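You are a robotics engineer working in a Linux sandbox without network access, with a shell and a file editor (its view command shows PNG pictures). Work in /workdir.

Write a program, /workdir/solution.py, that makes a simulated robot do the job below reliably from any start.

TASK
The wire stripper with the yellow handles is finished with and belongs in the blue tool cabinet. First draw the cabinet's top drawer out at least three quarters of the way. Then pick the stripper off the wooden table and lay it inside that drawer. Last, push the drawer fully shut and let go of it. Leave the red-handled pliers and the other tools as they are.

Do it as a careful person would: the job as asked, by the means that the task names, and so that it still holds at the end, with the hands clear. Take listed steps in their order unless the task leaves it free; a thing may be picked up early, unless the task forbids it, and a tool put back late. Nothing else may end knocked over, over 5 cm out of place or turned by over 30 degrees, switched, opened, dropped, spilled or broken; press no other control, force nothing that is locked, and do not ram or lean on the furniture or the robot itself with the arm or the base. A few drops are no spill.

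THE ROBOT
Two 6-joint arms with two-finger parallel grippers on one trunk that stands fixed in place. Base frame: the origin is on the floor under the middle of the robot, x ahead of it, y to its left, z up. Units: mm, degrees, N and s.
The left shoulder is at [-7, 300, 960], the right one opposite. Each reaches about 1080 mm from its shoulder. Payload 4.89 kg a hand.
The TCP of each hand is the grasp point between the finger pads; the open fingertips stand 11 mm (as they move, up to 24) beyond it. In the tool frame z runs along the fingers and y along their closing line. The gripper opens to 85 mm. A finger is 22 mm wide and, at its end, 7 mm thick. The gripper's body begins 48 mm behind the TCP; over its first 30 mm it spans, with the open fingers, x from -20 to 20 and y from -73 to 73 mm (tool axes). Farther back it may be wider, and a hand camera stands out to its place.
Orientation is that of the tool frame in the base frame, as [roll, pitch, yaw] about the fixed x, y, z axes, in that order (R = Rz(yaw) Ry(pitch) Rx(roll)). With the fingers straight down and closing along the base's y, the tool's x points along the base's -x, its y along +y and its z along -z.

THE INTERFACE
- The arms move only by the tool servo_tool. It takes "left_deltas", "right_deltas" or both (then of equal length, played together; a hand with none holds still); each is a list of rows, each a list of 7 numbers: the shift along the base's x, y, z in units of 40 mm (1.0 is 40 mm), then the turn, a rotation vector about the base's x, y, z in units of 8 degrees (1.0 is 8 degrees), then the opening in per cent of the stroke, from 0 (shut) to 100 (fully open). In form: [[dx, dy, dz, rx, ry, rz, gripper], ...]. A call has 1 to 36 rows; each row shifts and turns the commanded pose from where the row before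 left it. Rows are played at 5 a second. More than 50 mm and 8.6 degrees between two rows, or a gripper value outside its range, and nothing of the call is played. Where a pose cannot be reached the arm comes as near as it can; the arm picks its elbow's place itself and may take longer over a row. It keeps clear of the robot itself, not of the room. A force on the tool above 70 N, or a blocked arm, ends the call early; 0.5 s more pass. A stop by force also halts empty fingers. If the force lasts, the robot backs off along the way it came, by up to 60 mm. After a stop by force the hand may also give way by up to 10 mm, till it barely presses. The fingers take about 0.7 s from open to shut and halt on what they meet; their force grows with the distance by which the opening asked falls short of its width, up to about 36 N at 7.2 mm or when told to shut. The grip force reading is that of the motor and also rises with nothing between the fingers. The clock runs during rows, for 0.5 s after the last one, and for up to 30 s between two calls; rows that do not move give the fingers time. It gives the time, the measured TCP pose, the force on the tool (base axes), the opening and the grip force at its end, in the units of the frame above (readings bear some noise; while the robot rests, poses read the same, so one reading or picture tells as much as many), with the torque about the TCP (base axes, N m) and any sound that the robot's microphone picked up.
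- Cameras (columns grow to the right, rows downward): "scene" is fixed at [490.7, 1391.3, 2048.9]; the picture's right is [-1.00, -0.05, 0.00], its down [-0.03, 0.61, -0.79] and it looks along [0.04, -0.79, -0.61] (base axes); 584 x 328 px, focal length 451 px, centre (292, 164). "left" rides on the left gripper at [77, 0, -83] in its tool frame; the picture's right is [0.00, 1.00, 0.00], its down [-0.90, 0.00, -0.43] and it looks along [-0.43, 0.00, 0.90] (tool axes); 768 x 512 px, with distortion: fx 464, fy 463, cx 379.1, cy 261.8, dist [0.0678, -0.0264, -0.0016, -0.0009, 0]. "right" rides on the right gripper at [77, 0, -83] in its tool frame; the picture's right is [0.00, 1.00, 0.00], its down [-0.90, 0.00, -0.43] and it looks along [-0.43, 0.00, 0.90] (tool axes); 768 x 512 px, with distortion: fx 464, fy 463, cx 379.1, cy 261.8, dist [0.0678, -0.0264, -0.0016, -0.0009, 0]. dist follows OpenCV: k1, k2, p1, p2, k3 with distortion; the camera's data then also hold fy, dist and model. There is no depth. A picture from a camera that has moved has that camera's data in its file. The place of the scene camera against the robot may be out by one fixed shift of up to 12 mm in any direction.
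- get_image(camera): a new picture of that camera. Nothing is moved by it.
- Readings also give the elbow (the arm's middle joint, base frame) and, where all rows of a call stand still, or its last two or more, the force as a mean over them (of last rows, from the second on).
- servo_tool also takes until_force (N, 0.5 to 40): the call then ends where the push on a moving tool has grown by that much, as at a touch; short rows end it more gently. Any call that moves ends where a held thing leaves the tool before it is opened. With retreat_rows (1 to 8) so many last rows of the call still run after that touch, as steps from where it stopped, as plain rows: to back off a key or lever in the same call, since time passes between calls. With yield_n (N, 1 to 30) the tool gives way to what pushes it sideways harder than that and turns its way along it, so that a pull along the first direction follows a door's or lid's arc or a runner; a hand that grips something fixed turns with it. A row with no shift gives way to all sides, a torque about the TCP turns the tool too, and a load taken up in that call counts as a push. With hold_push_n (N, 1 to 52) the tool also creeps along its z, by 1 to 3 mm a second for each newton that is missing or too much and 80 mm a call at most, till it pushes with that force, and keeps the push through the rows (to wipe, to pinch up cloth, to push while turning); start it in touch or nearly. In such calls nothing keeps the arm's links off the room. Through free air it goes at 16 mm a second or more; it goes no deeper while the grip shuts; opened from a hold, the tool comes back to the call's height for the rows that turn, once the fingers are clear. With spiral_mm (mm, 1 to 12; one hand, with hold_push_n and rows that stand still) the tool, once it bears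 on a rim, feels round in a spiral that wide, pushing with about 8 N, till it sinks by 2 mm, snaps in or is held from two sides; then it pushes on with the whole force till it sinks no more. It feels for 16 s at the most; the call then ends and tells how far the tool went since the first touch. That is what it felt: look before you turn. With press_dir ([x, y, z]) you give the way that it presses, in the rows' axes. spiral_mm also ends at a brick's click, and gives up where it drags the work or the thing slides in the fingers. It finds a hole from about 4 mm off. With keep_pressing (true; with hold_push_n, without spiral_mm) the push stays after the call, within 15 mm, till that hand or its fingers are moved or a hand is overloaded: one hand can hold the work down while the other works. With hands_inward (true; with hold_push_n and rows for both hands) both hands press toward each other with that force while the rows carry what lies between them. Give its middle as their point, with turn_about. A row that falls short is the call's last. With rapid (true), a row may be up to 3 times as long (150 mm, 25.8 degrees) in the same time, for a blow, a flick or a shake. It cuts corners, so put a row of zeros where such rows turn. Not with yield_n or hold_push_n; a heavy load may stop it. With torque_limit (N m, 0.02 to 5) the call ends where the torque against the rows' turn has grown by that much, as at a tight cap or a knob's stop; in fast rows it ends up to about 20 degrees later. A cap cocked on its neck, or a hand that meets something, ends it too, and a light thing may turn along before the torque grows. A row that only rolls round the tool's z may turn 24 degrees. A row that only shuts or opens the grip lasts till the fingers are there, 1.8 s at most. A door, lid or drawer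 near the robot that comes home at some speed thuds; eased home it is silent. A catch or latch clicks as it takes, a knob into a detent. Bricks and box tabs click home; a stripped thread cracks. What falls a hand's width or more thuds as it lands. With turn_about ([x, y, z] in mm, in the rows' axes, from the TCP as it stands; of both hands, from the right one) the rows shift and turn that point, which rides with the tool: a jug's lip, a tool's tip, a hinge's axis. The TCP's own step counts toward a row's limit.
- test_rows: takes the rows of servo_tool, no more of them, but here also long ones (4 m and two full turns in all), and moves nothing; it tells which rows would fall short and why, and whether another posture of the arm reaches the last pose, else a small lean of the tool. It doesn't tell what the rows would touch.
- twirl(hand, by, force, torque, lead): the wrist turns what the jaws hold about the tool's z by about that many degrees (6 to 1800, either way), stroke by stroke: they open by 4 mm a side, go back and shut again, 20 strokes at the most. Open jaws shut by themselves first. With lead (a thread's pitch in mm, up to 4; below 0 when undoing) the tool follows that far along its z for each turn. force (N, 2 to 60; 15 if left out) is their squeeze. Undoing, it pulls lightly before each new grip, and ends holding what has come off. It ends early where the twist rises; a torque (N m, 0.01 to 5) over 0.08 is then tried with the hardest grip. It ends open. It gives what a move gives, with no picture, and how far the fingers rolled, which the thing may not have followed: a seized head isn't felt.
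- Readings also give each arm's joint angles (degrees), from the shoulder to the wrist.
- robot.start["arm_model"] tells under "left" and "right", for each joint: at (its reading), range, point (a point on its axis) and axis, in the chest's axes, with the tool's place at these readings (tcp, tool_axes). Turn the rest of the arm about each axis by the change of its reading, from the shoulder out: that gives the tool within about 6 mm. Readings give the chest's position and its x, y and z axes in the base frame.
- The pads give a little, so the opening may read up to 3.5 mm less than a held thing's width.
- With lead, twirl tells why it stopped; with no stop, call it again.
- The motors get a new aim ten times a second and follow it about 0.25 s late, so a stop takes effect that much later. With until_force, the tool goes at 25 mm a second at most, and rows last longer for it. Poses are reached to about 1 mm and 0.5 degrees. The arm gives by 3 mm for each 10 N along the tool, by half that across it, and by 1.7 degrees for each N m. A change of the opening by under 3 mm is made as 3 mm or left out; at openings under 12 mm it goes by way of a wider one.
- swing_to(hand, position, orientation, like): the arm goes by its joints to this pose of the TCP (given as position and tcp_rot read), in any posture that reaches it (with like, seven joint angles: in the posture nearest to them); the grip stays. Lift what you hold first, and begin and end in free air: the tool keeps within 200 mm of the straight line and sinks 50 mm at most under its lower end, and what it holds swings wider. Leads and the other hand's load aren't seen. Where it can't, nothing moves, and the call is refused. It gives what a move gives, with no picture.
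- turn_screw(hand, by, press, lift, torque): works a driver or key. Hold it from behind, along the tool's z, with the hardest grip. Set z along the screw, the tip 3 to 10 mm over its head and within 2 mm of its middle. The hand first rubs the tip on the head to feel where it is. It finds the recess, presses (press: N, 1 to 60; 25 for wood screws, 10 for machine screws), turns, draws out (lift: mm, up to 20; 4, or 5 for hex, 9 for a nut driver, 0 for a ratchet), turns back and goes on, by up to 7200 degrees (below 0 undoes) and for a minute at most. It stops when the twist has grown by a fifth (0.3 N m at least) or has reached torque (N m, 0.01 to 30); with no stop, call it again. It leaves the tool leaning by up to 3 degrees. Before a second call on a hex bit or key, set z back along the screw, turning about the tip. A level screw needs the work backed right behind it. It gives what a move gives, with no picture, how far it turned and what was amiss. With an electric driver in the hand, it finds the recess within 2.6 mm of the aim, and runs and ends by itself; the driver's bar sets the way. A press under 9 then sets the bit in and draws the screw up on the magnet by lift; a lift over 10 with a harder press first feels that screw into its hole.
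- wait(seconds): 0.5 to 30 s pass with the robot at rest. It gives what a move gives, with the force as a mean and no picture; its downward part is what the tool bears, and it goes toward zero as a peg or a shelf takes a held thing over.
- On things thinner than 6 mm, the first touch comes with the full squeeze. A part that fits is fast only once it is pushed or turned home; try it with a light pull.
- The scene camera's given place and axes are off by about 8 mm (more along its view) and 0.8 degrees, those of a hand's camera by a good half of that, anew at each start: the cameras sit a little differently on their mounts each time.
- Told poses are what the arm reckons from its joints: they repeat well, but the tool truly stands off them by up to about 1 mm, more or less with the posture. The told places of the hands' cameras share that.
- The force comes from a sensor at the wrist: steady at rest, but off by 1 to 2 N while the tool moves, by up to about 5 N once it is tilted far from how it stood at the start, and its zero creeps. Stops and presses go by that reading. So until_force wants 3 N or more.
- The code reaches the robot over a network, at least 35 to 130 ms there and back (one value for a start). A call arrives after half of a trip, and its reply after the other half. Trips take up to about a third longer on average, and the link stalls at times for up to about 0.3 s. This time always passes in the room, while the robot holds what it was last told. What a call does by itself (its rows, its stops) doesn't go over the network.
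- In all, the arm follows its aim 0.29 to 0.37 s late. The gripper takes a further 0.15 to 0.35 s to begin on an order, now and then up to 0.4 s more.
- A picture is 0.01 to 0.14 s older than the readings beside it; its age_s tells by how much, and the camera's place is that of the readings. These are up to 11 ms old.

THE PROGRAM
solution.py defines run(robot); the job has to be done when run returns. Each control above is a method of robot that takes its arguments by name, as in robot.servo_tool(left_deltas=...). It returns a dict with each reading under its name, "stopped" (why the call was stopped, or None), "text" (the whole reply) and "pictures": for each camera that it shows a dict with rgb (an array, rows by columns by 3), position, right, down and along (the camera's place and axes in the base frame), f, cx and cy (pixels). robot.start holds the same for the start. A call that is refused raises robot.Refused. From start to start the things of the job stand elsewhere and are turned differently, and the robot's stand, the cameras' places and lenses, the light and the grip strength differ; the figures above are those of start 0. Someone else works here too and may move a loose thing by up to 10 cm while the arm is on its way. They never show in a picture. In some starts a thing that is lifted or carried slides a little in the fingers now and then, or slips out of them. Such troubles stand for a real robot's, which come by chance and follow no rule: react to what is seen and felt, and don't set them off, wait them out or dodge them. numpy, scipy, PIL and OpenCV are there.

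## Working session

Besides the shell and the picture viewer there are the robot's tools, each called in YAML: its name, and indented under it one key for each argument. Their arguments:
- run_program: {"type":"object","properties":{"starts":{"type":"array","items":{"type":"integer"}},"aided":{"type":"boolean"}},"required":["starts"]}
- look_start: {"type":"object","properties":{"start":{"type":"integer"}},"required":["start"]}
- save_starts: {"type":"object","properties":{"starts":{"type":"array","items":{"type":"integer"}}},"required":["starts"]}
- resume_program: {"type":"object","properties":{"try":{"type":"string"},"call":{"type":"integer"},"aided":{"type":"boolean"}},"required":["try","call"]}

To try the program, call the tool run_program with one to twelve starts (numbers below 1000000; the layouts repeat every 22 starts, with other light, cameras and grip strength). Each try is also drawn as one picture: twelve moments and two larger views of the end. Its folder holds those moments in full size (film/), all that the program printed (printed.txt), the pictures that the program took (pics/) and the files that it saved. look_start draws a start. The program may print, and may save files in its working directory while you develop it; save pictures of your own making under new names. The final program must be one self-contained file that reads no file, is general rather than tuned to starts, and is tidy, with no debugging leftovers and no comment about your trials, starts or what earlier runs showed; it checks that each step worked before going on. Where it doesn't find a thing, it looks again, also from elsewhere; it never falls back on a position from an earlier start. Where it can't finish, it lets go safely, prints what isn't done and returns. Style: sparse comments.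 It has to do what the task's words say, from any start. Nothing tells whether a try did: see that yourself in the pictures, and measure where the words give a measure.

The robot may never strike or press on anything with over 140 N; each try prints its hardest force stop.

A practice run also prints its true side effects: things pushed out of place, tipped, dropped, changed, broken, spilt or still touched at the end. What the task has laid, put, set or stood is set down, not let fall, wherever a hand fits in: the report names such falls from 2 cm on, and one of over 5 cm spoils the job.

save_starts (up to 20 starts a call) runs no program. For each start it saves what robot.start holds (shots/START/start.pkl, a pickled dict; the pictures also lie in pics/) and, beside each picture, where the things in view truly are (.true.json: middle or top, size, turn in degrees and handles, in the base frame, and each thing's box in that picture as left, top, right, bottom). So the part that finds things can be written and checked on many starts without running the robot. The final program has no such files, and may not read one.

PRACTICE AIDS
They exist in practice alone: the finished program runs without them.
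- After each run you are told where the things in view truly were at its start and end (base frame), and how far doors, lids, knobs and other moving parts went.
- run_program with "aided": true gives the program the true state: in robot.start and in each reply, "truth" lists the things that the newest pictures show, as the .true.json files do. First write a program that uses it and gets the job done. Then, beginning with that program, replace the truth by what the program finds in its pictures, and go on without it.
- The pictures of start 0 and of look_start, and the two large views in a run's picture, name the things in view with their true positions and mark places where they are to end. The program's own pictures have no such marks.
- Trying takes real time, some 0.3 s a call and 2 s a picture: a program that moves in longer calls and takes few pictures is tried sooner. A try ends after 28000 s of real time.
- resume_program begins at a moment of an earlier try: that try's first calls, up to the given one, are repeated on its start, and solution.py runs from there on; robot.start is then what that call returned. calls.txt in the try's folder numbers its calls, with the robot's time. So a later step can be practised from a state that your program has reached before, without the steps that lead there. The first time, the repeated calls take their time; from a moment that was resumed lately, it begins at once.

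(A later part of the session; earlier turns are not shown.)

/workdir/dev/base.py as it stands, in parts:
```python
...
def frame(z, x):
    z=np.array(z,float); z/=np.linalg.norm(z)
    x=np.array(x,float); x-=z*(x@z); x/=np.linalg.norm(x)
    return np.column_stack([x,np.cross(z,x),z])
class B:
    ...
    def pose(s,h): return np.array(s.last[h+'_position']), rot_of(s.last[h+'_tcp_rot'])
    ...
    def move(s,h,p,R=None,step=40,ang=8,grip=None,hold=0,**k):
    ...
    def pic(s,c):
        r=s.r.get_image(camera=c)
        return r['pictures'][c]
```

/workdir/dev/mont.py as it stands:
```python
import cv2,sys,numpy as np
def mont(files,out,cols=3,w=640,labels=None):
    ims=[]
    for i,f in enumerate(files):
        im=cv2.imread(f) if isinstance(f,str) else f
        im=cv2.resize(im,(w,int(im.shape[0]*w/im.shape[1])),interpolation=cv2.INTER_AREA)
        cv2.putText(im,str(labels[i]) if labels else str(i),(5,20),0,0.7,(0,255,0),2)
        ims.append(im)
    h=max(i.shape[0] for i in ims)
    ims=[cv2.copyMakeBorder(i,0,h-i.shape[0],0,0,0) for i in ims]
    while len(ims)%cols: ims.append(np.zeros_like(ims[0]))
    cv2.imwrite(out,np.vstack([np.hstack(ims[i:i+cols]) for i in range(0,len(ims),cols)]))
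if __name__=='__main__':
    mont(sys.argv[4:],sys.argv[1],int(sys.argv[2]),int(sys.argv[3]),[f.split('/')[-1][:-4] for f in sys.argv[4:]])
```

View /workdir/dev/m.png

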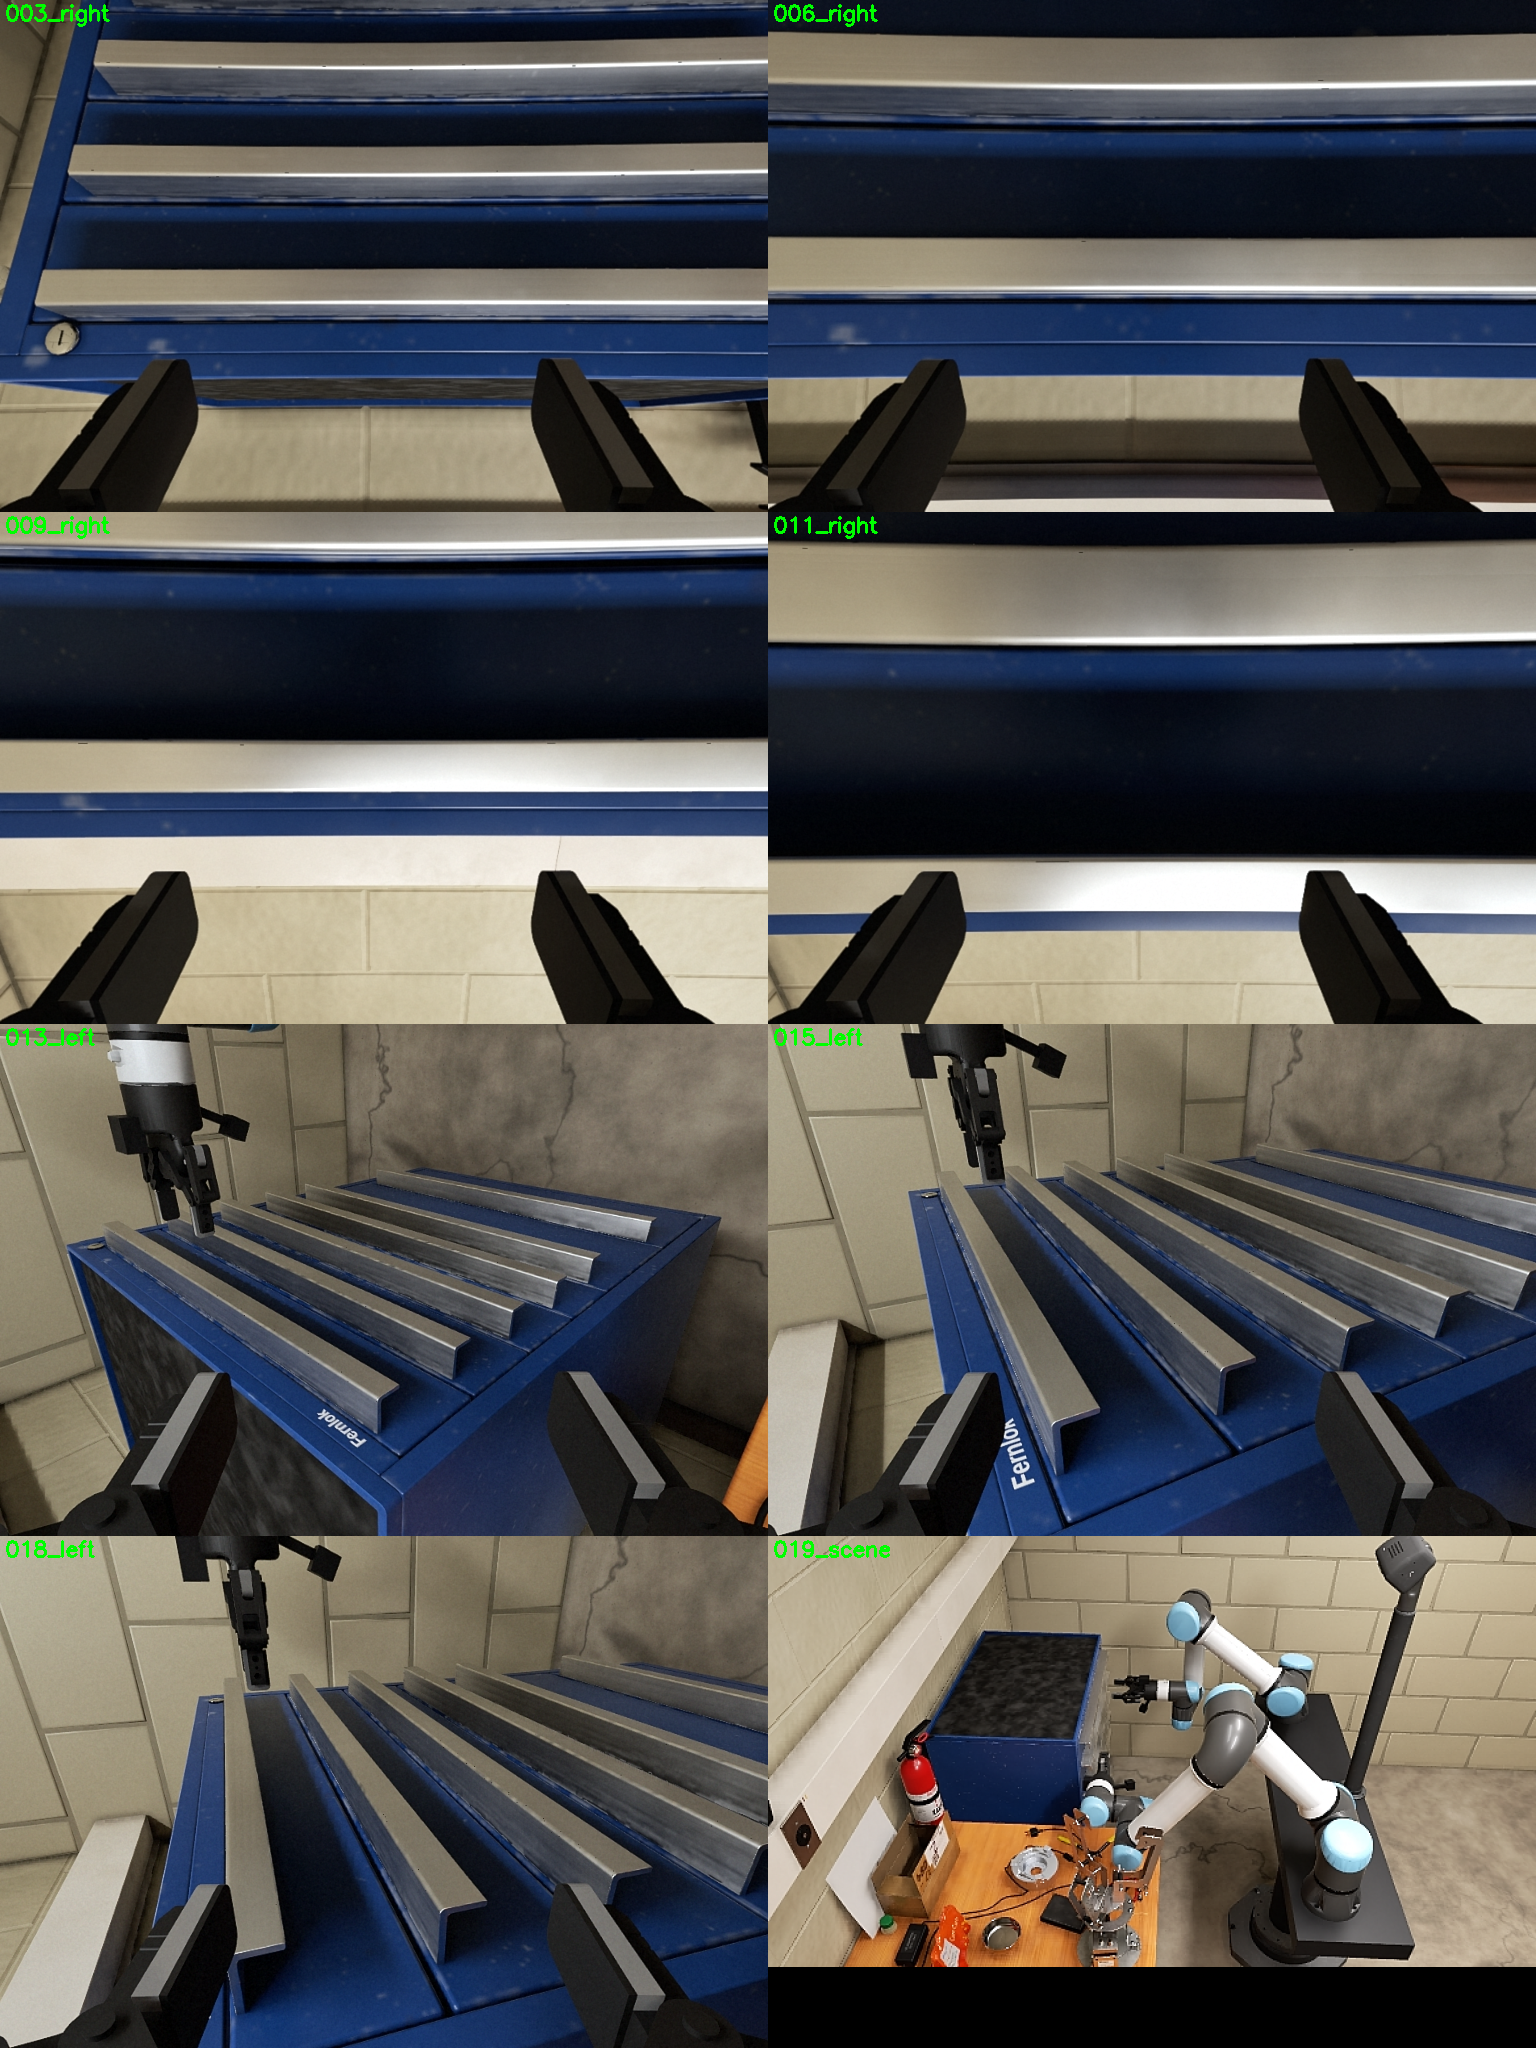

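```bash
cd /workdir; cat > dev/geo.py <<'E'
import json,cv2,numpy as np
def load(path):
    c=json.load(open(path+'.json')); c={k:(np.array(v) if isinstance(v,list) else v) for k,v in c.items()}
    c['rgb']=cv2.imread(path+'.png')[:,:,::-1].copy(); return c
def Kd(c): return np.array([[c['f'],0,c['cx']],[0,c.get('fy',c['f']),c['cy']],[0,0,1.]]), np.array(c.get('dist',np.zeros(5)),float)
def ray(c,uv):
    K,d=Kd(c); n=cv2.undistortPoints(np.array(uv,float).reshape(-1,1,2),K,d).reshape(-1,2)
    r=n[:,:1]*c['right']+n[:,1:]*c['down']+c['along']; return r/np.linalg.norm(r,axis=1,keepdims=True)
def proj(c,P):
    K,d=Kd(c); Q=(np.array(P,float).reshape(-1,3)-c['position'])@np.array([c['right'],c['down'],c['along']]).T
    return cv2.projectPoints(Q,np.zeros(3),np.zeros(3),K,d)[0].reshape(-1,2)
def tri(obs):
    A=np.zeros((3,3));b=np.zeros(3)
    for c,uv in obs:
        r=ray(c,uv)[0];M=np.eye(3)-np.outer(r,r);A+=M;b+=M@c['position']
    p=np.linalg.solve(A,b); return p.round(1),[np.round(proj(c,p)[0]-uv,1) for c,uv in obs]
def plane(c,uv,ax,val):
    r=ray(c,uv); return c['position']+r*((val-c['position'][ax])/r[:,ax])[:,None]
def crop(c,x0,y0,x1,y1,k=4):
    im=cv2.resize(c['rgb'][y0:y1,x0:x1,::-1],None,fx=k,fy=k,interpolation=cv2.INTER_CUBIC)
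    im=(255*(im/255.)**0.7).astype(np.uint8)
    for x in range((x0+19)//20*20,x1,20): cv2.putText(im,str(x),(int((x-x0+.5)*k),12),0,0.4,(0,255,0)); cv2.line(im,(int((x-x0+.5)*k),0),(int((x-x0+.5)*k),20),(0,255,0))
    for y in range((y0+19)//20*20,y1,20): cv2.putText(im,str(y),(0,int((y-y0+.5)*k)),0,0.4,(0,255,0)); cv2.line(im,(0,int((y-y0+.5)*k)),(20,int((y-y0+.5)*k)),(0,255,0))
    return im
E
cd dev; python3 -c "
from geo import *
P='../runs/003_start0/pics/'
a,b,c=[load(P+n) for n in ['013_left','015_left','018_left']]
cv2.imwrite('m.png',np.hstack([crop(a,330,310,490,490),crop(b,240,322,400,502),crop(c,170,332,330,512)]))
"
```

```text
(no output)
```

View /workdir/dev/m.png

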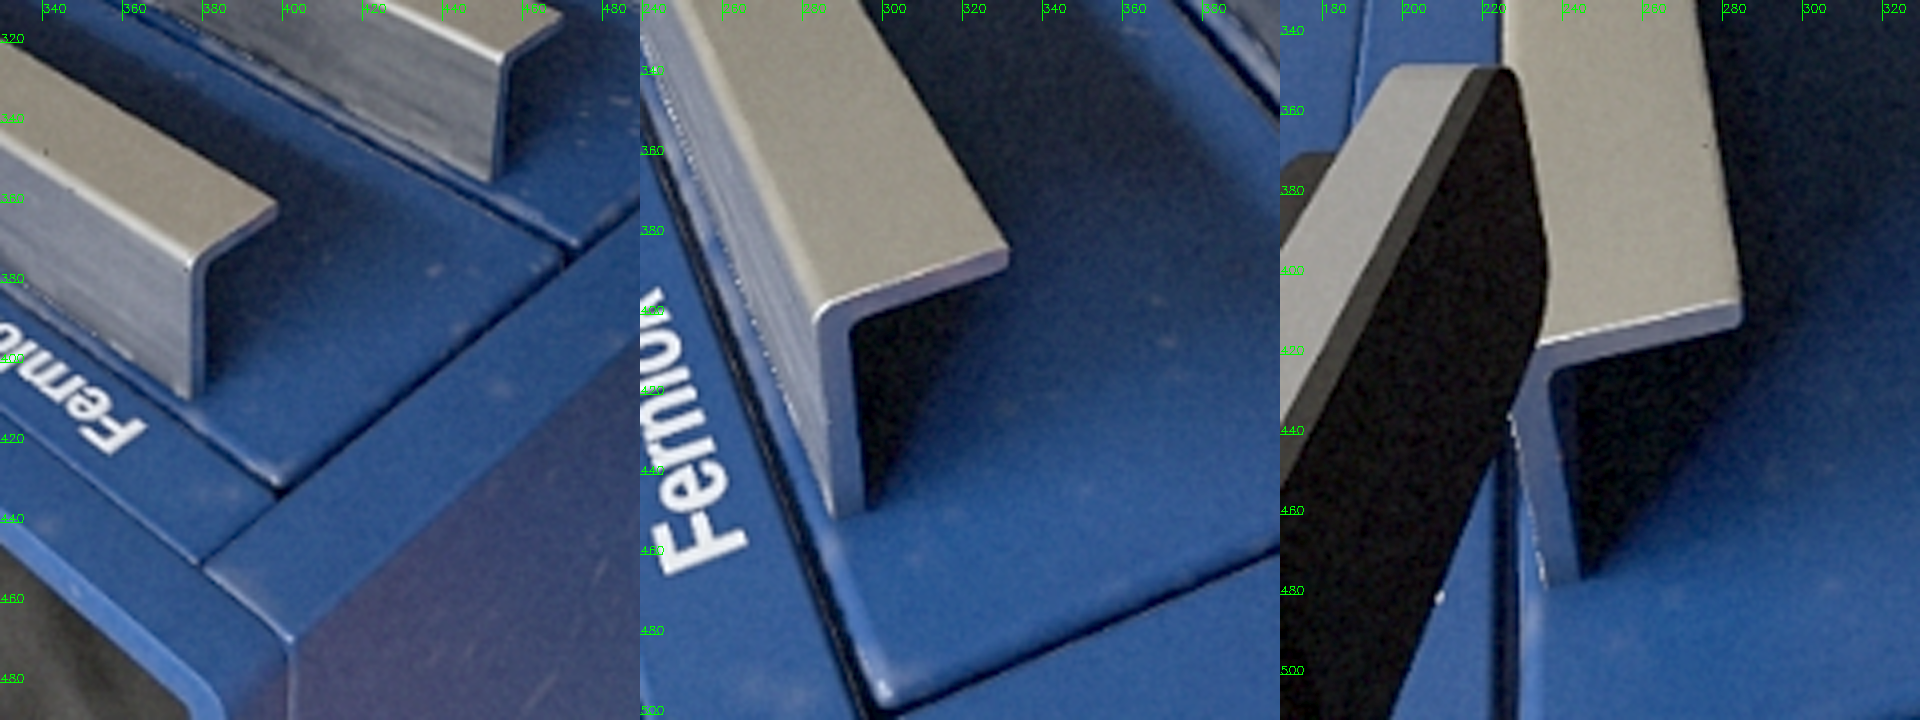

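```bash
cd /workdir/dev; python3 -c "
from geo import *
P='../runs/003_start0/pics/'
a,b,c=[load(P+n) for n in ['013_left','015_left','018_left']]
A=lambda x,y:(a,np.array([330+x/4-.5,310+y/4-.5]))
B=lambda x,y:(b,np.array([240+(x-640)/4-.5,322+y/4-.5]))
C=lambda x,y:(c,np.array([170+(x-1280)/4-.5,332+y/4-.5]))
print('lip tip outer',tri([A(277,203),B(1008,246),C(1741,299)]))
print('lip tip inner',tri([A(278,214),B(1008,266),C(1743,323)]))
print('root top',tri([A(191,402),B(835,520),C(1547,588)]))
print('root bottom',tri([A(204,393),B(864,509),C(1581,578)]))
print('inner corner',tri([A(203,266),B(848,325),C(1547,373)]))
print('outer corner',tri([A(187,258),B(812,308)]))
print('drawer corner',tri([A(280,492),B(885,712)]))
print('cab corner',plane(a,A(292,640)[1],0,765), plane(a,A(203,566)[1],0,765))
d=load(P+'000_left');e=load(P+'000_right');f=load(P+'003_right')
print(plane(f,[[36,302],[42,270]],0,737))
print(plane(f,[[400,380],[400,352],[400,323],[3,300],[400,203]],0,765))
print(plane(a,[[385,484],[68,222]],0,765))
"
```

```text
lip tip outer (array([736.8, -29. , 899.1]), [array([-0.4, -0.7]), array([ 0.3, -0.7]), array([-0.3,  2.3])])
lip tip inner (array([739.3, -28.5, 899.3]), [array([-0.4, -0.4]), array([ 0.5, -0.8]), array([-0.5,  1.9])])
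root top (array([769.6, -29.3, 921.8]), [array([-0.7, -1.1]), array([ 0.8, -0.2]), array([-0.7,  2.5])])
root bottom (array([769.6, -29.3, 918.3]), [array([-0.8, -1.2]), array([ 0.6, -0.2]), array([-0.6,  2.8])])
inner corner (array([741. , -29.4, 918.2]), [array([-0.4, -0.4]), array([ 0.5, -0.9]), array([-0.5,  1.9])])
outer corner (array([736.9, -28.9, 922.4]), [array([-0.,  0.]), array([-0. , -0.1])])
drawer corner (array([772.6,  -4.3, 924.1]), [array([-0.3, -0.6]), array([0.1, 1.2])])
cab corner [[765.          22.85879951 950.88969175]] [[765.           2.97300543 950.49872389]]
[[ 737.         -615.29470383  927.45615599]
 [ 737.         -616.65559698  906.29385924]]
[[ 765.         -387.03115636  974.66960788]
 [ 765.         -386.69278437  956.23664199]
 [ 765.         -386.33089425  936.27371181]
 [ 765.         -658.01537597  918.54240487]
 [ 765.         -384.7110011   843.54705808]]
[[ 765.           22.35235281  966.01562326]
 [ 765.         -613.58353687  967.54917922]]
```

```bash
cd /workdir/dev; cat > kin.py <<'E'
import numpy as np,pickle
from scipy.spatial.transform import Rotation as Rot
def zero(start,h):
    m=start['arm_model'][h]; C=np.array(start['chest position'])
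    P=np.array(m['point'])+C; A=np.array(m['axis']); tcp=np.array(m['tcp'])+C; R=np.array(m['tool_axes']).T
    q=np.array(m['at'])
    for i in range(7):
        if i==2: continue
        M=Rot.from_rotvec(-A[i]/np.linalg.norm(A[i])*np.radians(q[i])).as_matrix()
        P[i+1:]=(P[i+1:]-P[i])@M.T+P[i]; A[i+1:]=A[i+1:]@M.T; tcp=M@(tcp-P[i])+P[i]; R=M@R
    return P,A,tcp,R
if __name__=='__main__':
    np.set_printoptions(suppress=True,precision=2)
    for s in [0,2]:
        st=pickle.load(open(f'../shots/{s}/start.pkl','rb'))
        for h in ['left','right']:
            P,A,t,R=zero(st,h); print(h);print(np.hstack([P,A]));print(t);print(R)
    for s in range(12):
        st=pickle.load(open(f'../shots/{s}/start.pkl','rb'))
        for h in ['left','right']:
            c=st['pictures'][h];R=Rot.from_euler('xyz',st[h+'_tcp_rot'],degrees=True).as_matrix()
            print(s,h,R.T@(c['position']-st[h+'_position']),R.T@c['along'],R.T@c['right'],c['f'],c['fy'],c['cx'],c['cy'],c['dist'],c['rgb'].shape)
E
python3 kin.py
```

```text
left
[[  59.9   419.9   960.1     0.      0.     -1.  ]
 [  59.89  281.88  960.1     0.      1.      0.  ]
 [  59.89  281.88  960.1     0.      0.      0.  ]
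 [  59.83  412.88 1385.13    0.      1.      0.  ]
 [  59.9   412.88 1777.17   -0.     -1.      0.  ]
 [  59.92  285.88 1777.17    1.     -0.     -0.  ]
 [ 159.95  185.94 1777.15    0.      1.      0.  ]]
[ 159.9    43.84 1777.06]
[[-1. -0. -0.]
 [ 0.  0. -1.]
 [ 0. -1. -0.]]
right
[[  59.9  -420.1   960.1     0.      0.      1.  ]
 [  59.85 -282.07  960.1    -0.      1.      0.  ]
 [  59.85 -282.07  960.1     0.      0.      0.  ]
 [  59.87 -413.1  1385.08   -0.      1.     -0.  ]
 [  59.93 -413.07 1777.16    0.     -1.     -0.  ]
 [  59.87 -286.09 1777.16   -1.     -0.      0.  ]
 [ 159.9  -186.16 1777.17   -0.      1.     -0.  ]]
[ 159.86  -44.06 1777.16]
[[-1.  0. -0.]
 [-0.  0.  1.]
 [ 0.  1. -0.]]
left
[[  60.1   420.    960.      0.      0.     -1.  ]
 [  60.1   281.96  960.     -0.      1.      0.  ]
 [  60.1   281.96  960.      0.      0.      0.  ]
 [  60.09  413.02 1384.99   -0.      1.      0.  ]
 [  60.01  413.02 1776.96    0.     -1.      0.  ]
 [  60.06  285.94 1776.96    1.      0.      0.  ]
 [ 159.99  185.88 1776.92    0.      1.     -0.  ]]
[ 160.06   43.88 1776.91]
[[-1. -0. -0.]
 [ 0. -0. -1.]
 [ 0. -1.  0.]]
right
[[  60.1  -420.    960.      0.      0.      1.  ]
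 [  60.09 -281.98  960.      0.      1.      0.  ]
 [  60.09 -281.98  960.      0.      0.      0.  ]
 [  60.06 -412.94 1385.02    0.      1.     -0.  ]
 [  60.03 -413.   1776.97   -0.     -1.     -0.  ]
 [  60.1  -286.03 1776.97   -1.      0.     -0.  ]
 [ 160.12 -186.02 1776.94    0.      1.     -0.  ]]
[ 160.11  -43.92 1777.03]
[[-1. -0.  0.]
 [ 0.  0.  1.]
 [-0.  1. -0.]]
0 left [ 77.2    0.05 -83.1 ] [-0.43  0.    0.9 ] [ 0.  1. -0.] 464.0 463.0 379.1 261.8 [ 0.07 -0.03 -0.   -0.    0.  ] (512, 768, 3)
0 right [ 77.3   -1.33 -82.9 ] [-0.43  0.    0.9 ] [ 0.  1. -0.] 464.0 463.0 379.1 261.8 [ 0.07 -0.03 -0.   -0.    0.  ] (512, 768, 3)
1 left [ 76.35  -0.15 -83.23] [-0.43 -0.    0.9 ] [-0.  1.  0.] 464.0 463.0 379.1 261.8 [ 0.07 -0.03 -0.   -0.    0.  ] (512, 768, 3)
1 right [ 76.6    1.26 -83.  ] [-0.43 -0.    0.9 ] [-0.  1.  0.] 464.0 463.0 379.1 261.8 [ 0.07 -0.03 -0.   -0.    0.  ] (512, 768, 3)
2 left [ 76.76  -0.   -83.03] [-0.43 -0.    0.9 ] [-0.  1.  0.] 464.0 463.0 379.1 261.8 [ 0.07 -0.03 -0.   -0.    0.  ] (512, 768, 3)
2 right [ 76.9   0.8 -83. ] [-0.43 -0.    0.9 ] [0. 1. 0.] 464.0 463.0 379.1 261.8 [ 0.07 -0.03 -0.   -0.    0.  ] (512, 768, 3)
3 left [ 77.5   0.2 -82.8] [-0.43 -0.    0.9 ] [-0.  1.  0.] 464.0 463.0 379.1 261.8 [ 0.07 -0.03 -0.   -0.    0.  ] (512, 768, 3)
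3 right [ 77.86  -1.44 -82.83] [-0.43  0.    0.9 ] [ 0.  1. -0.] 464.0 463.0 379.1 261.8 [ 0.07 -0.03 -0.   -0.    0.  ] (512, 768, 3)
4 left [ 76.5   0.2 -82.8] [-0.43  0.    0.9 ] [-0.  1. -0.] 464.0 463.0 379.1 261.8 [ 0.07 -0.03 -0.   -0.    0.  ] (512, 768, 3)
4 right [ 76.6   1.5 -83. ] [-0.43 -0.    0.9 ] [-0.  1.  0.] 464.0 463.0 379.1 261.8 [ 0.07 -0.03 -0.   -0.    0.  ] (512, 768, 3)
5 left [ 77.1   -0.17 -83.2 ] [-0.43 -0.    0.9 ] [0. 1. 0.] 464.0 463.0 379.1 261.8 [ 0.07 -0.03 -0.   -0.    0.  ] (512, 768, 3)
5 right [ 76.8   -1.22 -82.9 ] [-0.43 -0.    0.9 ] [0. 1. 0.] 464.0 463.0 379.1 261.8 [ 0.07 -0.03 -0.   -0.    0.  ] (512, 768, 3)
6 left [ 77.1  -0.3 -82.7] [-0.43 -0.    0.9 ] [-0.  1.  0.] 464.0 463.0 379.1 261.8 [ 0.07 -0.03 -0.   -0.    0.  ] (512, 768, 3)
6 right [ 76.    -1.24 -82.3 ] [-0.43 -0.    0.9 ] [-0.  1.  0.] 464.0 463.0 379.1 261.8 [ 0.07 -0.03 -0.   -0.    0.  ] (512, 768, 3)
7 left [ 77.3    0.27 -83.1 ] [-0.43  0.    0.9 ] [ 0.  1. -0.] 464.0 463.0 379.1 261.8 [ 0.07 -0.03 -0.   -0.    0.  ] (512, 768, 3)
7 right [ 78.2   -0.59 -82.7 ] [-0.43  0.    0.9 ] [ 0.  1. -0.] 464.0 463.0 379.1 261.8 [ 0.07 -0.03 -0.   -0.    0.  ] (512, 768, 3)
8 left [ 77.16  -0.46 -82.94] [-0.43  0.    0.9 ] [-0.  1. -0.] 464.0 463.0 379.1 261.8 [ 0.07 -0.03 -0.   -0.    0.  ] (512, 768, 3)
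8 right [ 75.94  -0.4  -82.67] [-0.43  0.    0.9 ] [ 0.  1. -0.] 464.0 463.0 379.1 261.8 [ 0.07 -0.03 -0.   -0.    0.  ] (512, 768, 3)
9 left [ 77.1  -0.2 -83. ] [-0.43 -0.    0.9 ] [0. 1. 0.] 464.0 463.0 379.1 261.8 [ 0.07 -0.03 -0.   -0.    0.  ] (512, 768, 3)
9 right [ 76.6   -1.24 -83.  ] [-0.43 -0.    0.9 ] [0. 1. 0.] 464.0 463.0 379.1 261.8 [ 0.07 -0.03 -0.   -0.    0.  ] (512, 768, 3)
10 left [ 77.26  -0.01 -82.84] [-0.43  0.    0.9 ] [ 0.  1. -0.] 464.0 463.0 379.1 261.8 [ 0.07 -0.03 -0.   -0.    0.  ] (512, 768, 3)
10 right [ 76.84  -1.4  -82.97] [-0.43  0.    0.9 ] [ 0.  1. -0.] 464.0 463.0 379.1 261.8 [ 0.07 -0.03 -0.   -0.    0.  ] (512, 768, 3)
11 left [ 76.6   0.4 -82.8] [-0.43  0.    0.9 ] [ 0.  1. -0.] 464.0 463.0 379.1 261.8 [ 0.07 -0.03 -0.   -0.    0.  ] (512, 768, 3)
11 right [ 77.8    0.96 -82.9 ] [-0.43  0.    0.9 ] [ 0.  1. -0.] 464.0 463.0 379.1 261.8 [ 0.07 -0.03 -0.   -0.    0.  ] (512, 768, 3)
```

```bash
cd /workdir/dev; python3 -c "
from geo import *
ims=[]
for s in [0,7,13,14]:
    c=load(f'../shots/{s}/pics/000_scene'); ims.append(crop(c,0,0,584,328,2)[:, :960] if s==14 else crop(c,104,0,584,328,2))
cv2.imwrite('m.png',np.vstack([np.hstack(ims[:2]),np.hstack(ims[2:])]))
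"
```

```text
(no output)
```

View /workdir/dev/m.png

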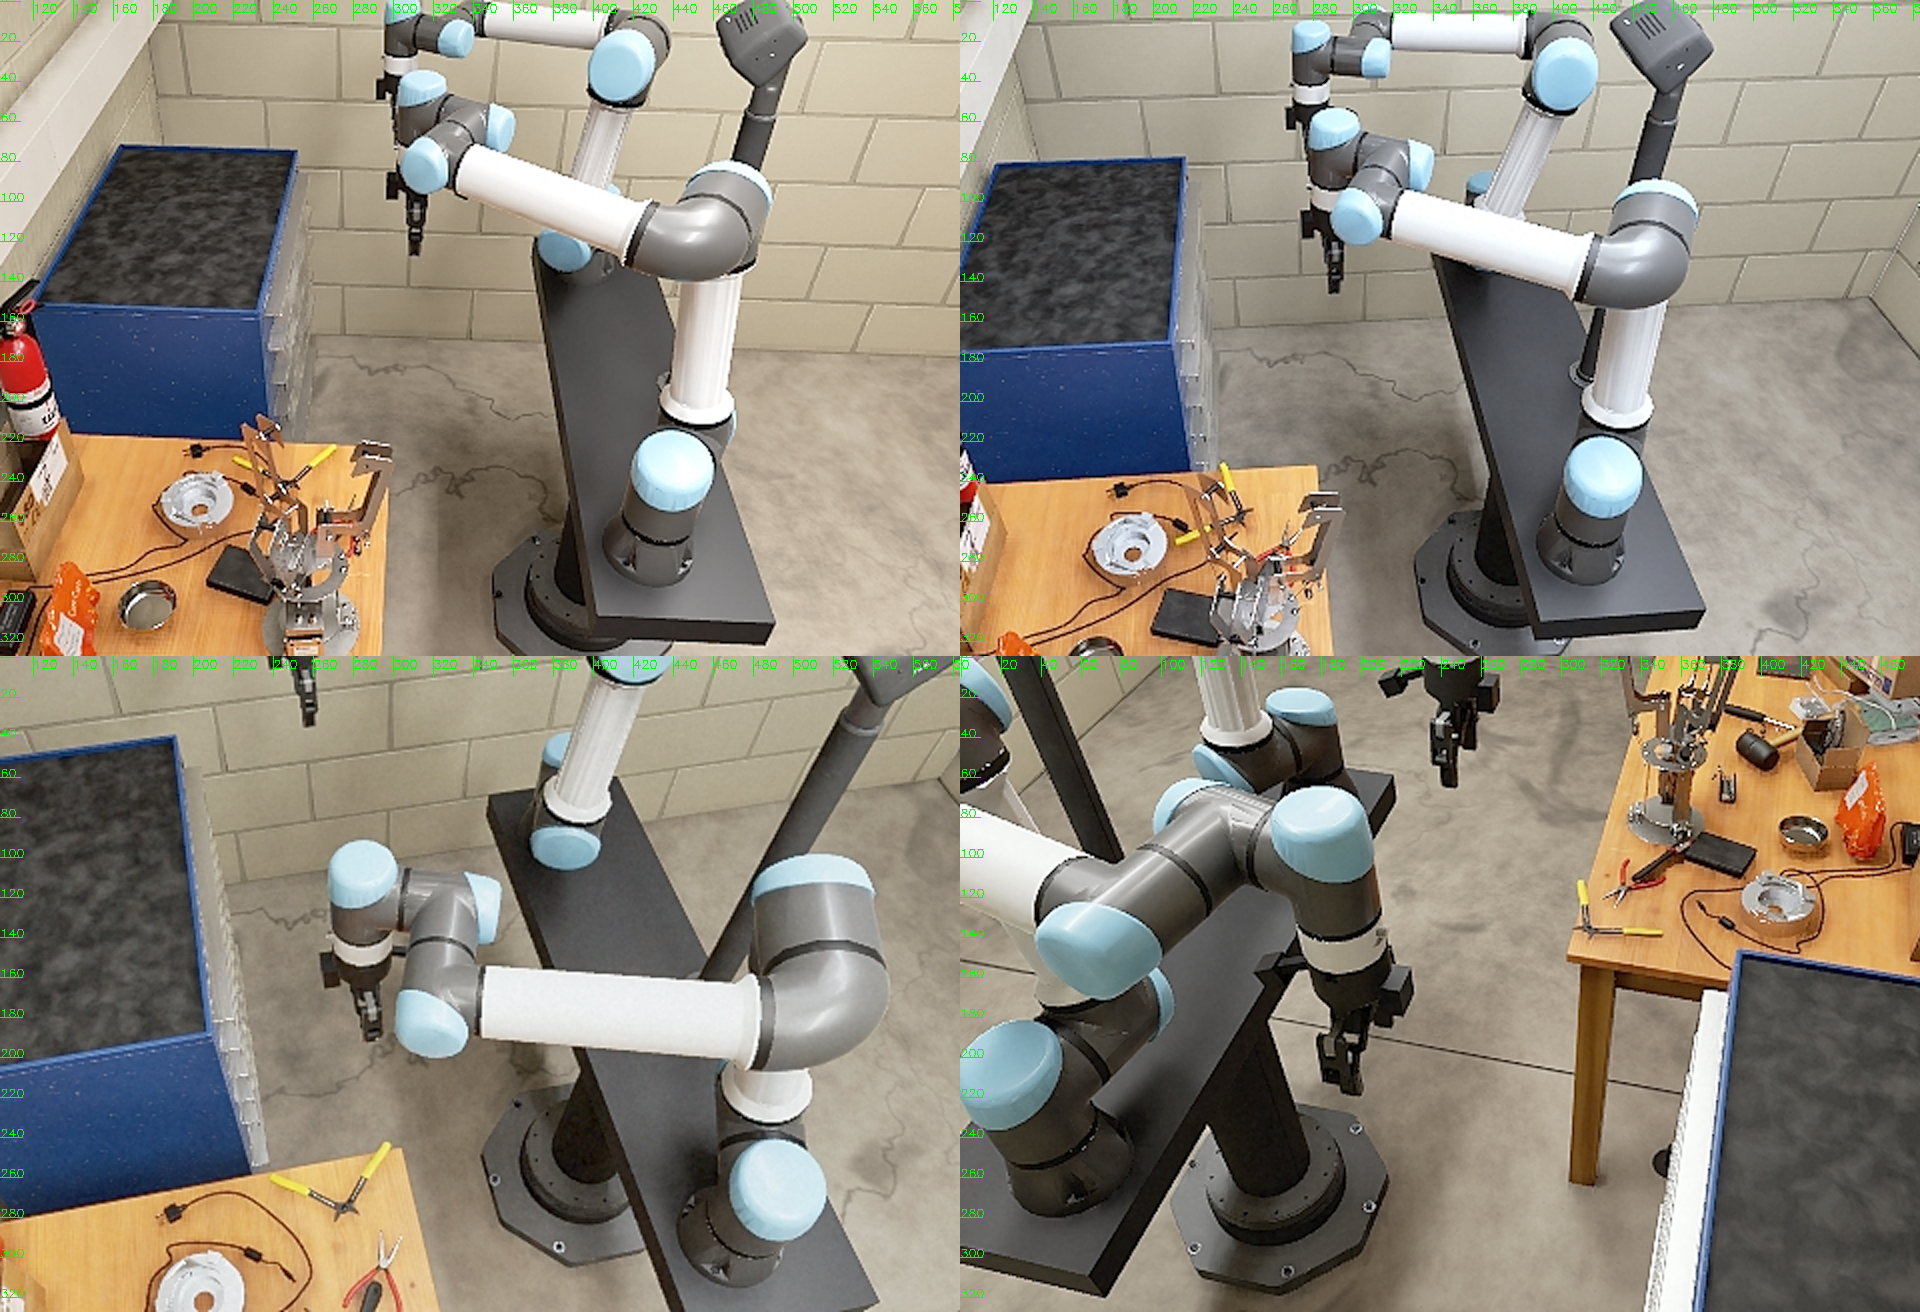

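```bash
cd /workdir/dev; python3 -c "
from geo import *
np.set_printoptions(suppress=True,precision=0)
c0=load('../shots/0/pics/000_scene');c7=load('../shots/7/pics/000_scene');c13=load('../shots/13/pics/000_scene')
A=lambda x,y:(c0,np.array([104+x/2,y/2]));B=lambda x,y:(c7,np.array([104+(x-960)/2,y/2]));C=lambda x,y:(c13,np.array([104+x/2,(y-656)/2]))
print('plate',plane(c0,[A(594,617)[1],A(774,622)[1]],2,797),plane(c13,[C(487,795)[1],C(612,790)[1],C(878,1302)[1]],2,797))
print('pole',plane(c7,[B(1585,376)[1]],2,797), tri([A(765,50),B(1662,50)]),tri([A(762,110),C(862,725)]))
print('table',plane(c13,[C(402,1148)[1],C(440,1310)[1],C(0,1220)[1]],2,760))
print('cab',plane(c13,[C(175,737)[1],C(214,1033)[1]],2,965), plane(c0,[A(120,146)[1],A(297,150)[1],A(262,311)[1]],2,965))
import json
for s,hx,hy in [(9,788,-320),(14,838,-320),(19,588,-320),(20,738,-320),(22,738,-320),(25,788,-320),(28,788,-320),(33,788,-320)]:
    c=load(f'../shots/{s}/pics/000_scene'); 
    im=crop(c,200,0,500,180,3)
    cv2.imwrite(f'c{s}.png',im)
"; python3 mont.py m.png 2 900 c9.png c19.png c22.png c25.png c28.png c33.png
cd /workdir; cat dev/base.py > solution.py; cat >> solution.py <<'E'

def run(robot):
    b=B(robot)
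    b.move('left',[500,150,1200],frame([0.3,1,-1],[0,-1,-1])); b.pic('left')
    b.move('left',[650,150,1150],frame([0,1,-1],[0,-1,-1])); b.pic('left')
    b.move('left',[472,150,1200],frame([0,0,-1],[-1,0,0]))
    R=frame([1,0,0],[0,1,0])
    rpy=Rot.from_matrix(R).as_euler('xyz',degrees=True).tolist()
    r=robot.swing_to(hand='right',position=[600,-400,1000],orientation=rpy,like=[-20,-10,0,120,20,-70,90]); b.last=r; print(r['text'])
    b.move('right',[690,-400,911],R,grip=65); b.pic('right')
    b.move('right',[770,-400,911],R,step=5,until_force=5); print(b.last['text'])
    p,_=b.pose('right')
    b.move('right',p-[6,0,0],R,hold=2)
    b.move('right',p-[6,0,0],R,grip=0,hold=5); b.pic('right'); b.pic('left')
    x=p[0]-6
    for d in [2,2,2,2,4,4,4,10,10,20,40,40,40,40,40,40,20,20]:
        x-=d
        b.move('right',[x,-400,911],R,step=10)
    b.pic('scene')
    b.move('left',[520,-120,1180],frame([0,0,-1],[-1,0,0])); b.pic('left')
    b.move('left',[600,-150,1100],frame([0,0,-1],[-1,0,0])); b.pic('left')
E
```

```text
plate [[ 183.  520.  797.]
 [-103.  516.  797.]] [[ 159. -552.  797.]
 [-101. -511.  797.]
 [-113.  561.  797.]]
pole [[-56.  16. 797.]] (array([  -8.,   91., 1564.]), [array([-1.,  0.]), array([ 1., -0.])]) (array([ -39.,   62., 1459.]), [array([-1.,  1.]), array([ 1., -1.])])
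table [[ 507.  166.  760.]
 [ 510.  429.  760.]
 [1153.  151.  760.]]
cab [[ 768. -667.  965.]
 [ 769.    8.  965.]] [[1271. -751.  965.]
 [ 801. -751.  965.]
 [ 789.  -45.  965.]]
```

run_program:
  starts: [0]

```text
start 0: the program ran to its end; ended at 47 s after 36 calls; force stops 2, the hardest at 76 N; side effects: cabinet drawer6 is still touched; picture: runs/004_start0/film.png
truly, at the start (base frame, mm): top tool cabinet drawer middle [901.0, -320.0, 872.0], slid to 0.0 (shut 0.0, open 375.0); wire stripper middle [661.0, 237.0, 766.0], turned -123.0 degrees
truly, at the end (base frame, mm): top tool cabinet drawer middle [654.0, -320.0, 872.0], slid to 247.3 (shut 0.0, open 375.0); wire stripper middle [661.0, 237.0, 766.0], turned -123.0 degrees; top tool cabinet drawer inside top [744.0, -320.0, 852.0], turned -90.0 degrees; extension bar middle [735.0, -452.0, 861.0], turned -5.0 degrees; nut driver middle [694.0, -276.0, 867.0], turned 7.0 degrees; cross screwdriver middle [744.0, -100.0, 867.0], turned 0.0 degrees; flat screwdriver middle [777.0, -188.0, 867.0], turned -6.0 degrees; spanner middle [783.0, -364.0, 856.0], turned -2.0 degrees; second tool cabinet drawer middle [901.0, -320.0, 779.0], slid to 0.0 (shut 0.0, open 375.0)
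truly, parts that move: top tool cabinet drawer slides from 0 (shut) to 375 (open) mm: 0 at the start, 0 to 247.3 on the way, 247.3 at the end; short claw finger turns from 26 (shut) to -9 (open) degrees: 0 at the start, 0 to 0 on the way, 0 at the end; medium claw finger turns from 26 (shut) to -9 (open) degrees: 0 at the start, 0 to 0 on the way, 0 at the end; stripper handle turns from 7 (shut) to 105 (open) degrees: 90 at the start, 90 to 90 on the way, 90 at the end; pliers handle turns from 0 (shut) to 48 (open) degrees: 34 at the start, 34 to 34 on the way, 34 at the end; second tool cabinet drawer slides from 0 (shut) to 375 (open) mm: 0 at the start, 0 to 0 on the way, 0 at the end; third tool cabinet drawer slides from 0 (shut) to 375 (open) mm: 0 at the start, 0 to 0 on the way, 0 at the end; fourth tool cabinet drawer slides from 0 (shut) to 375 (open) mm: 0 at the start, 0 to 0 on the way, 0 at the end
n: [472.5, 149.5, 1200.4]
left_tcp_rot: [179.9, 0.1, -179.8]
left_contact_force: [-0.6, 0.3, 0.1]
left_wrist_torque: [-0.06, -0.11, 0.01]
left_finger_gap: 85.1
left_finger_force: 0.0
left_joint angles: [17.6, -1.7, 0.0, 83.3, 81.6, 90.1, 17.7]
left_elbow: [46.0, 416.8, 1385.0]
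right_position: [633.1, -399.9, 915.6]
right_tcp_rot: [89.2, 0.0, 89.8]
right_contact_force: [-1.9, 3.7, 7.1]
right_wrist_torque: [0.2, -0.06, -0.16]
right_finger_gap: 23.2
right_finger_force: 35.4
right_joint angles: [-20.2, 17.8, 0.0, 136.2, 64.9, -70.0, -89.7]
right_elbow: [185.2, -458.1, 1364.9]
right joints allow a turn about the tool's z of: [260.0, -80.0]
chest position: [-0.0, 0.3, 959.8]
chest axes: [[1.0, -0.0001, 0.0001], [0.0001, 1.0, -0.0003], [-0.0001, 0.0003, 1.0]]
stops so far: 2, the hardest at 76 N
stopped in row 4 (right hand): the force on the tool passed its limit at 73 N (the readings are from after the stop); the commanded pose is now the measured one
right -> [ 564.2 -400.   911. ] at [568.5, -399.5, 915.7] [89.0, 0.0, 90.1] F [6.0, 3.2, 18.9] T [0.01, -0.24, 0.29] gap 23.2 35.8 q [-25.9, 11.7, 0.0, 146.8, 69.7, -64.0, -89.4] t 36.1 None []
right -> [ 524.2 -400.   911. ] at [524.9, -399.8, 915.7] [89.2, 0.0, 90.4] F [6.6, 8.4, 34.8] T [0.52, 0.13, -0.59] gap 23.2 35.5 q [-32.2, 6.6, 0.0, 154.2, 71.7, -57.4, -89.4] t 37.9 None []
right -> [ 484.2 -400.   911. ] at [498.0, -399.7, 915.9] [89.4, 0.2, 90.3] F [7.2, 10.9, 49.1] T [0.56, -0.39, -0.72] gap 23.6 35.6 q [-37.4, 2.7, 0.0, 158.9, 72.3, -52.3, -89.7] t 39.4 None []
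right -> [ 444.2 -400.   911. ] at [497.5, -400.0, 915.8] [89.4, 0.2, 90.3] F [6.2, 10.7, 49.3] T [0.55, -0.41, -0.8] gap 23.6 35.5 q [-37.6, 2.6, 0.0, 159.0, 72.3, -52.2, -89.7] t 40.4 None []
right -> [ 424.2 -400.   911. ] at [497.2, -400.1, 915.8] [89.4, 0.2, 90.2] F [6.2, 8.5, 48.1] T [0.48, -0.54, -0.16] gap 23.6 36.1 q [-37.6, 2.5, 0.0, 159.1, 72.3, -52.1, -89.7] t 41.3 None []
right -> [ 404.2 -400.   911. ] at [497.0, -400.2, 915.8] [89.4, 0.2, 90.2] F [5.9, 8.4, 48.4] T [0.47, -0.53, -0.18] gap 23.6 35.7 q [-37.7, 2.5, 0.0, 159.1, 72.3, -52.1, -89.7] t 42.3 None []
left -> [ 520 -120 1180] at [521.1, -120.0, 1179.9] [180.0, 0.1, -179.8] F [-0.2, -0.1, -0.2] T [0.03, -0.04, 0.03] gap 85.1 0.1 q [38.7, 31.0, 0.0, 44.5, 75.6, 90.1, 38.8] t 45.5 None []
left -> [ 600 -150 1100] at [600.4, -150.1, 1100.0] [179.9, 0.0, 179.7] F [-0.7, 0.4, -0.3] T [-0.07, -0.11, 0.01] gap 85.1 0.1 q [36.8, 43.0, 0.0, 36.5, 79.5, 90.1, 36.4] t 46.9 None []
```

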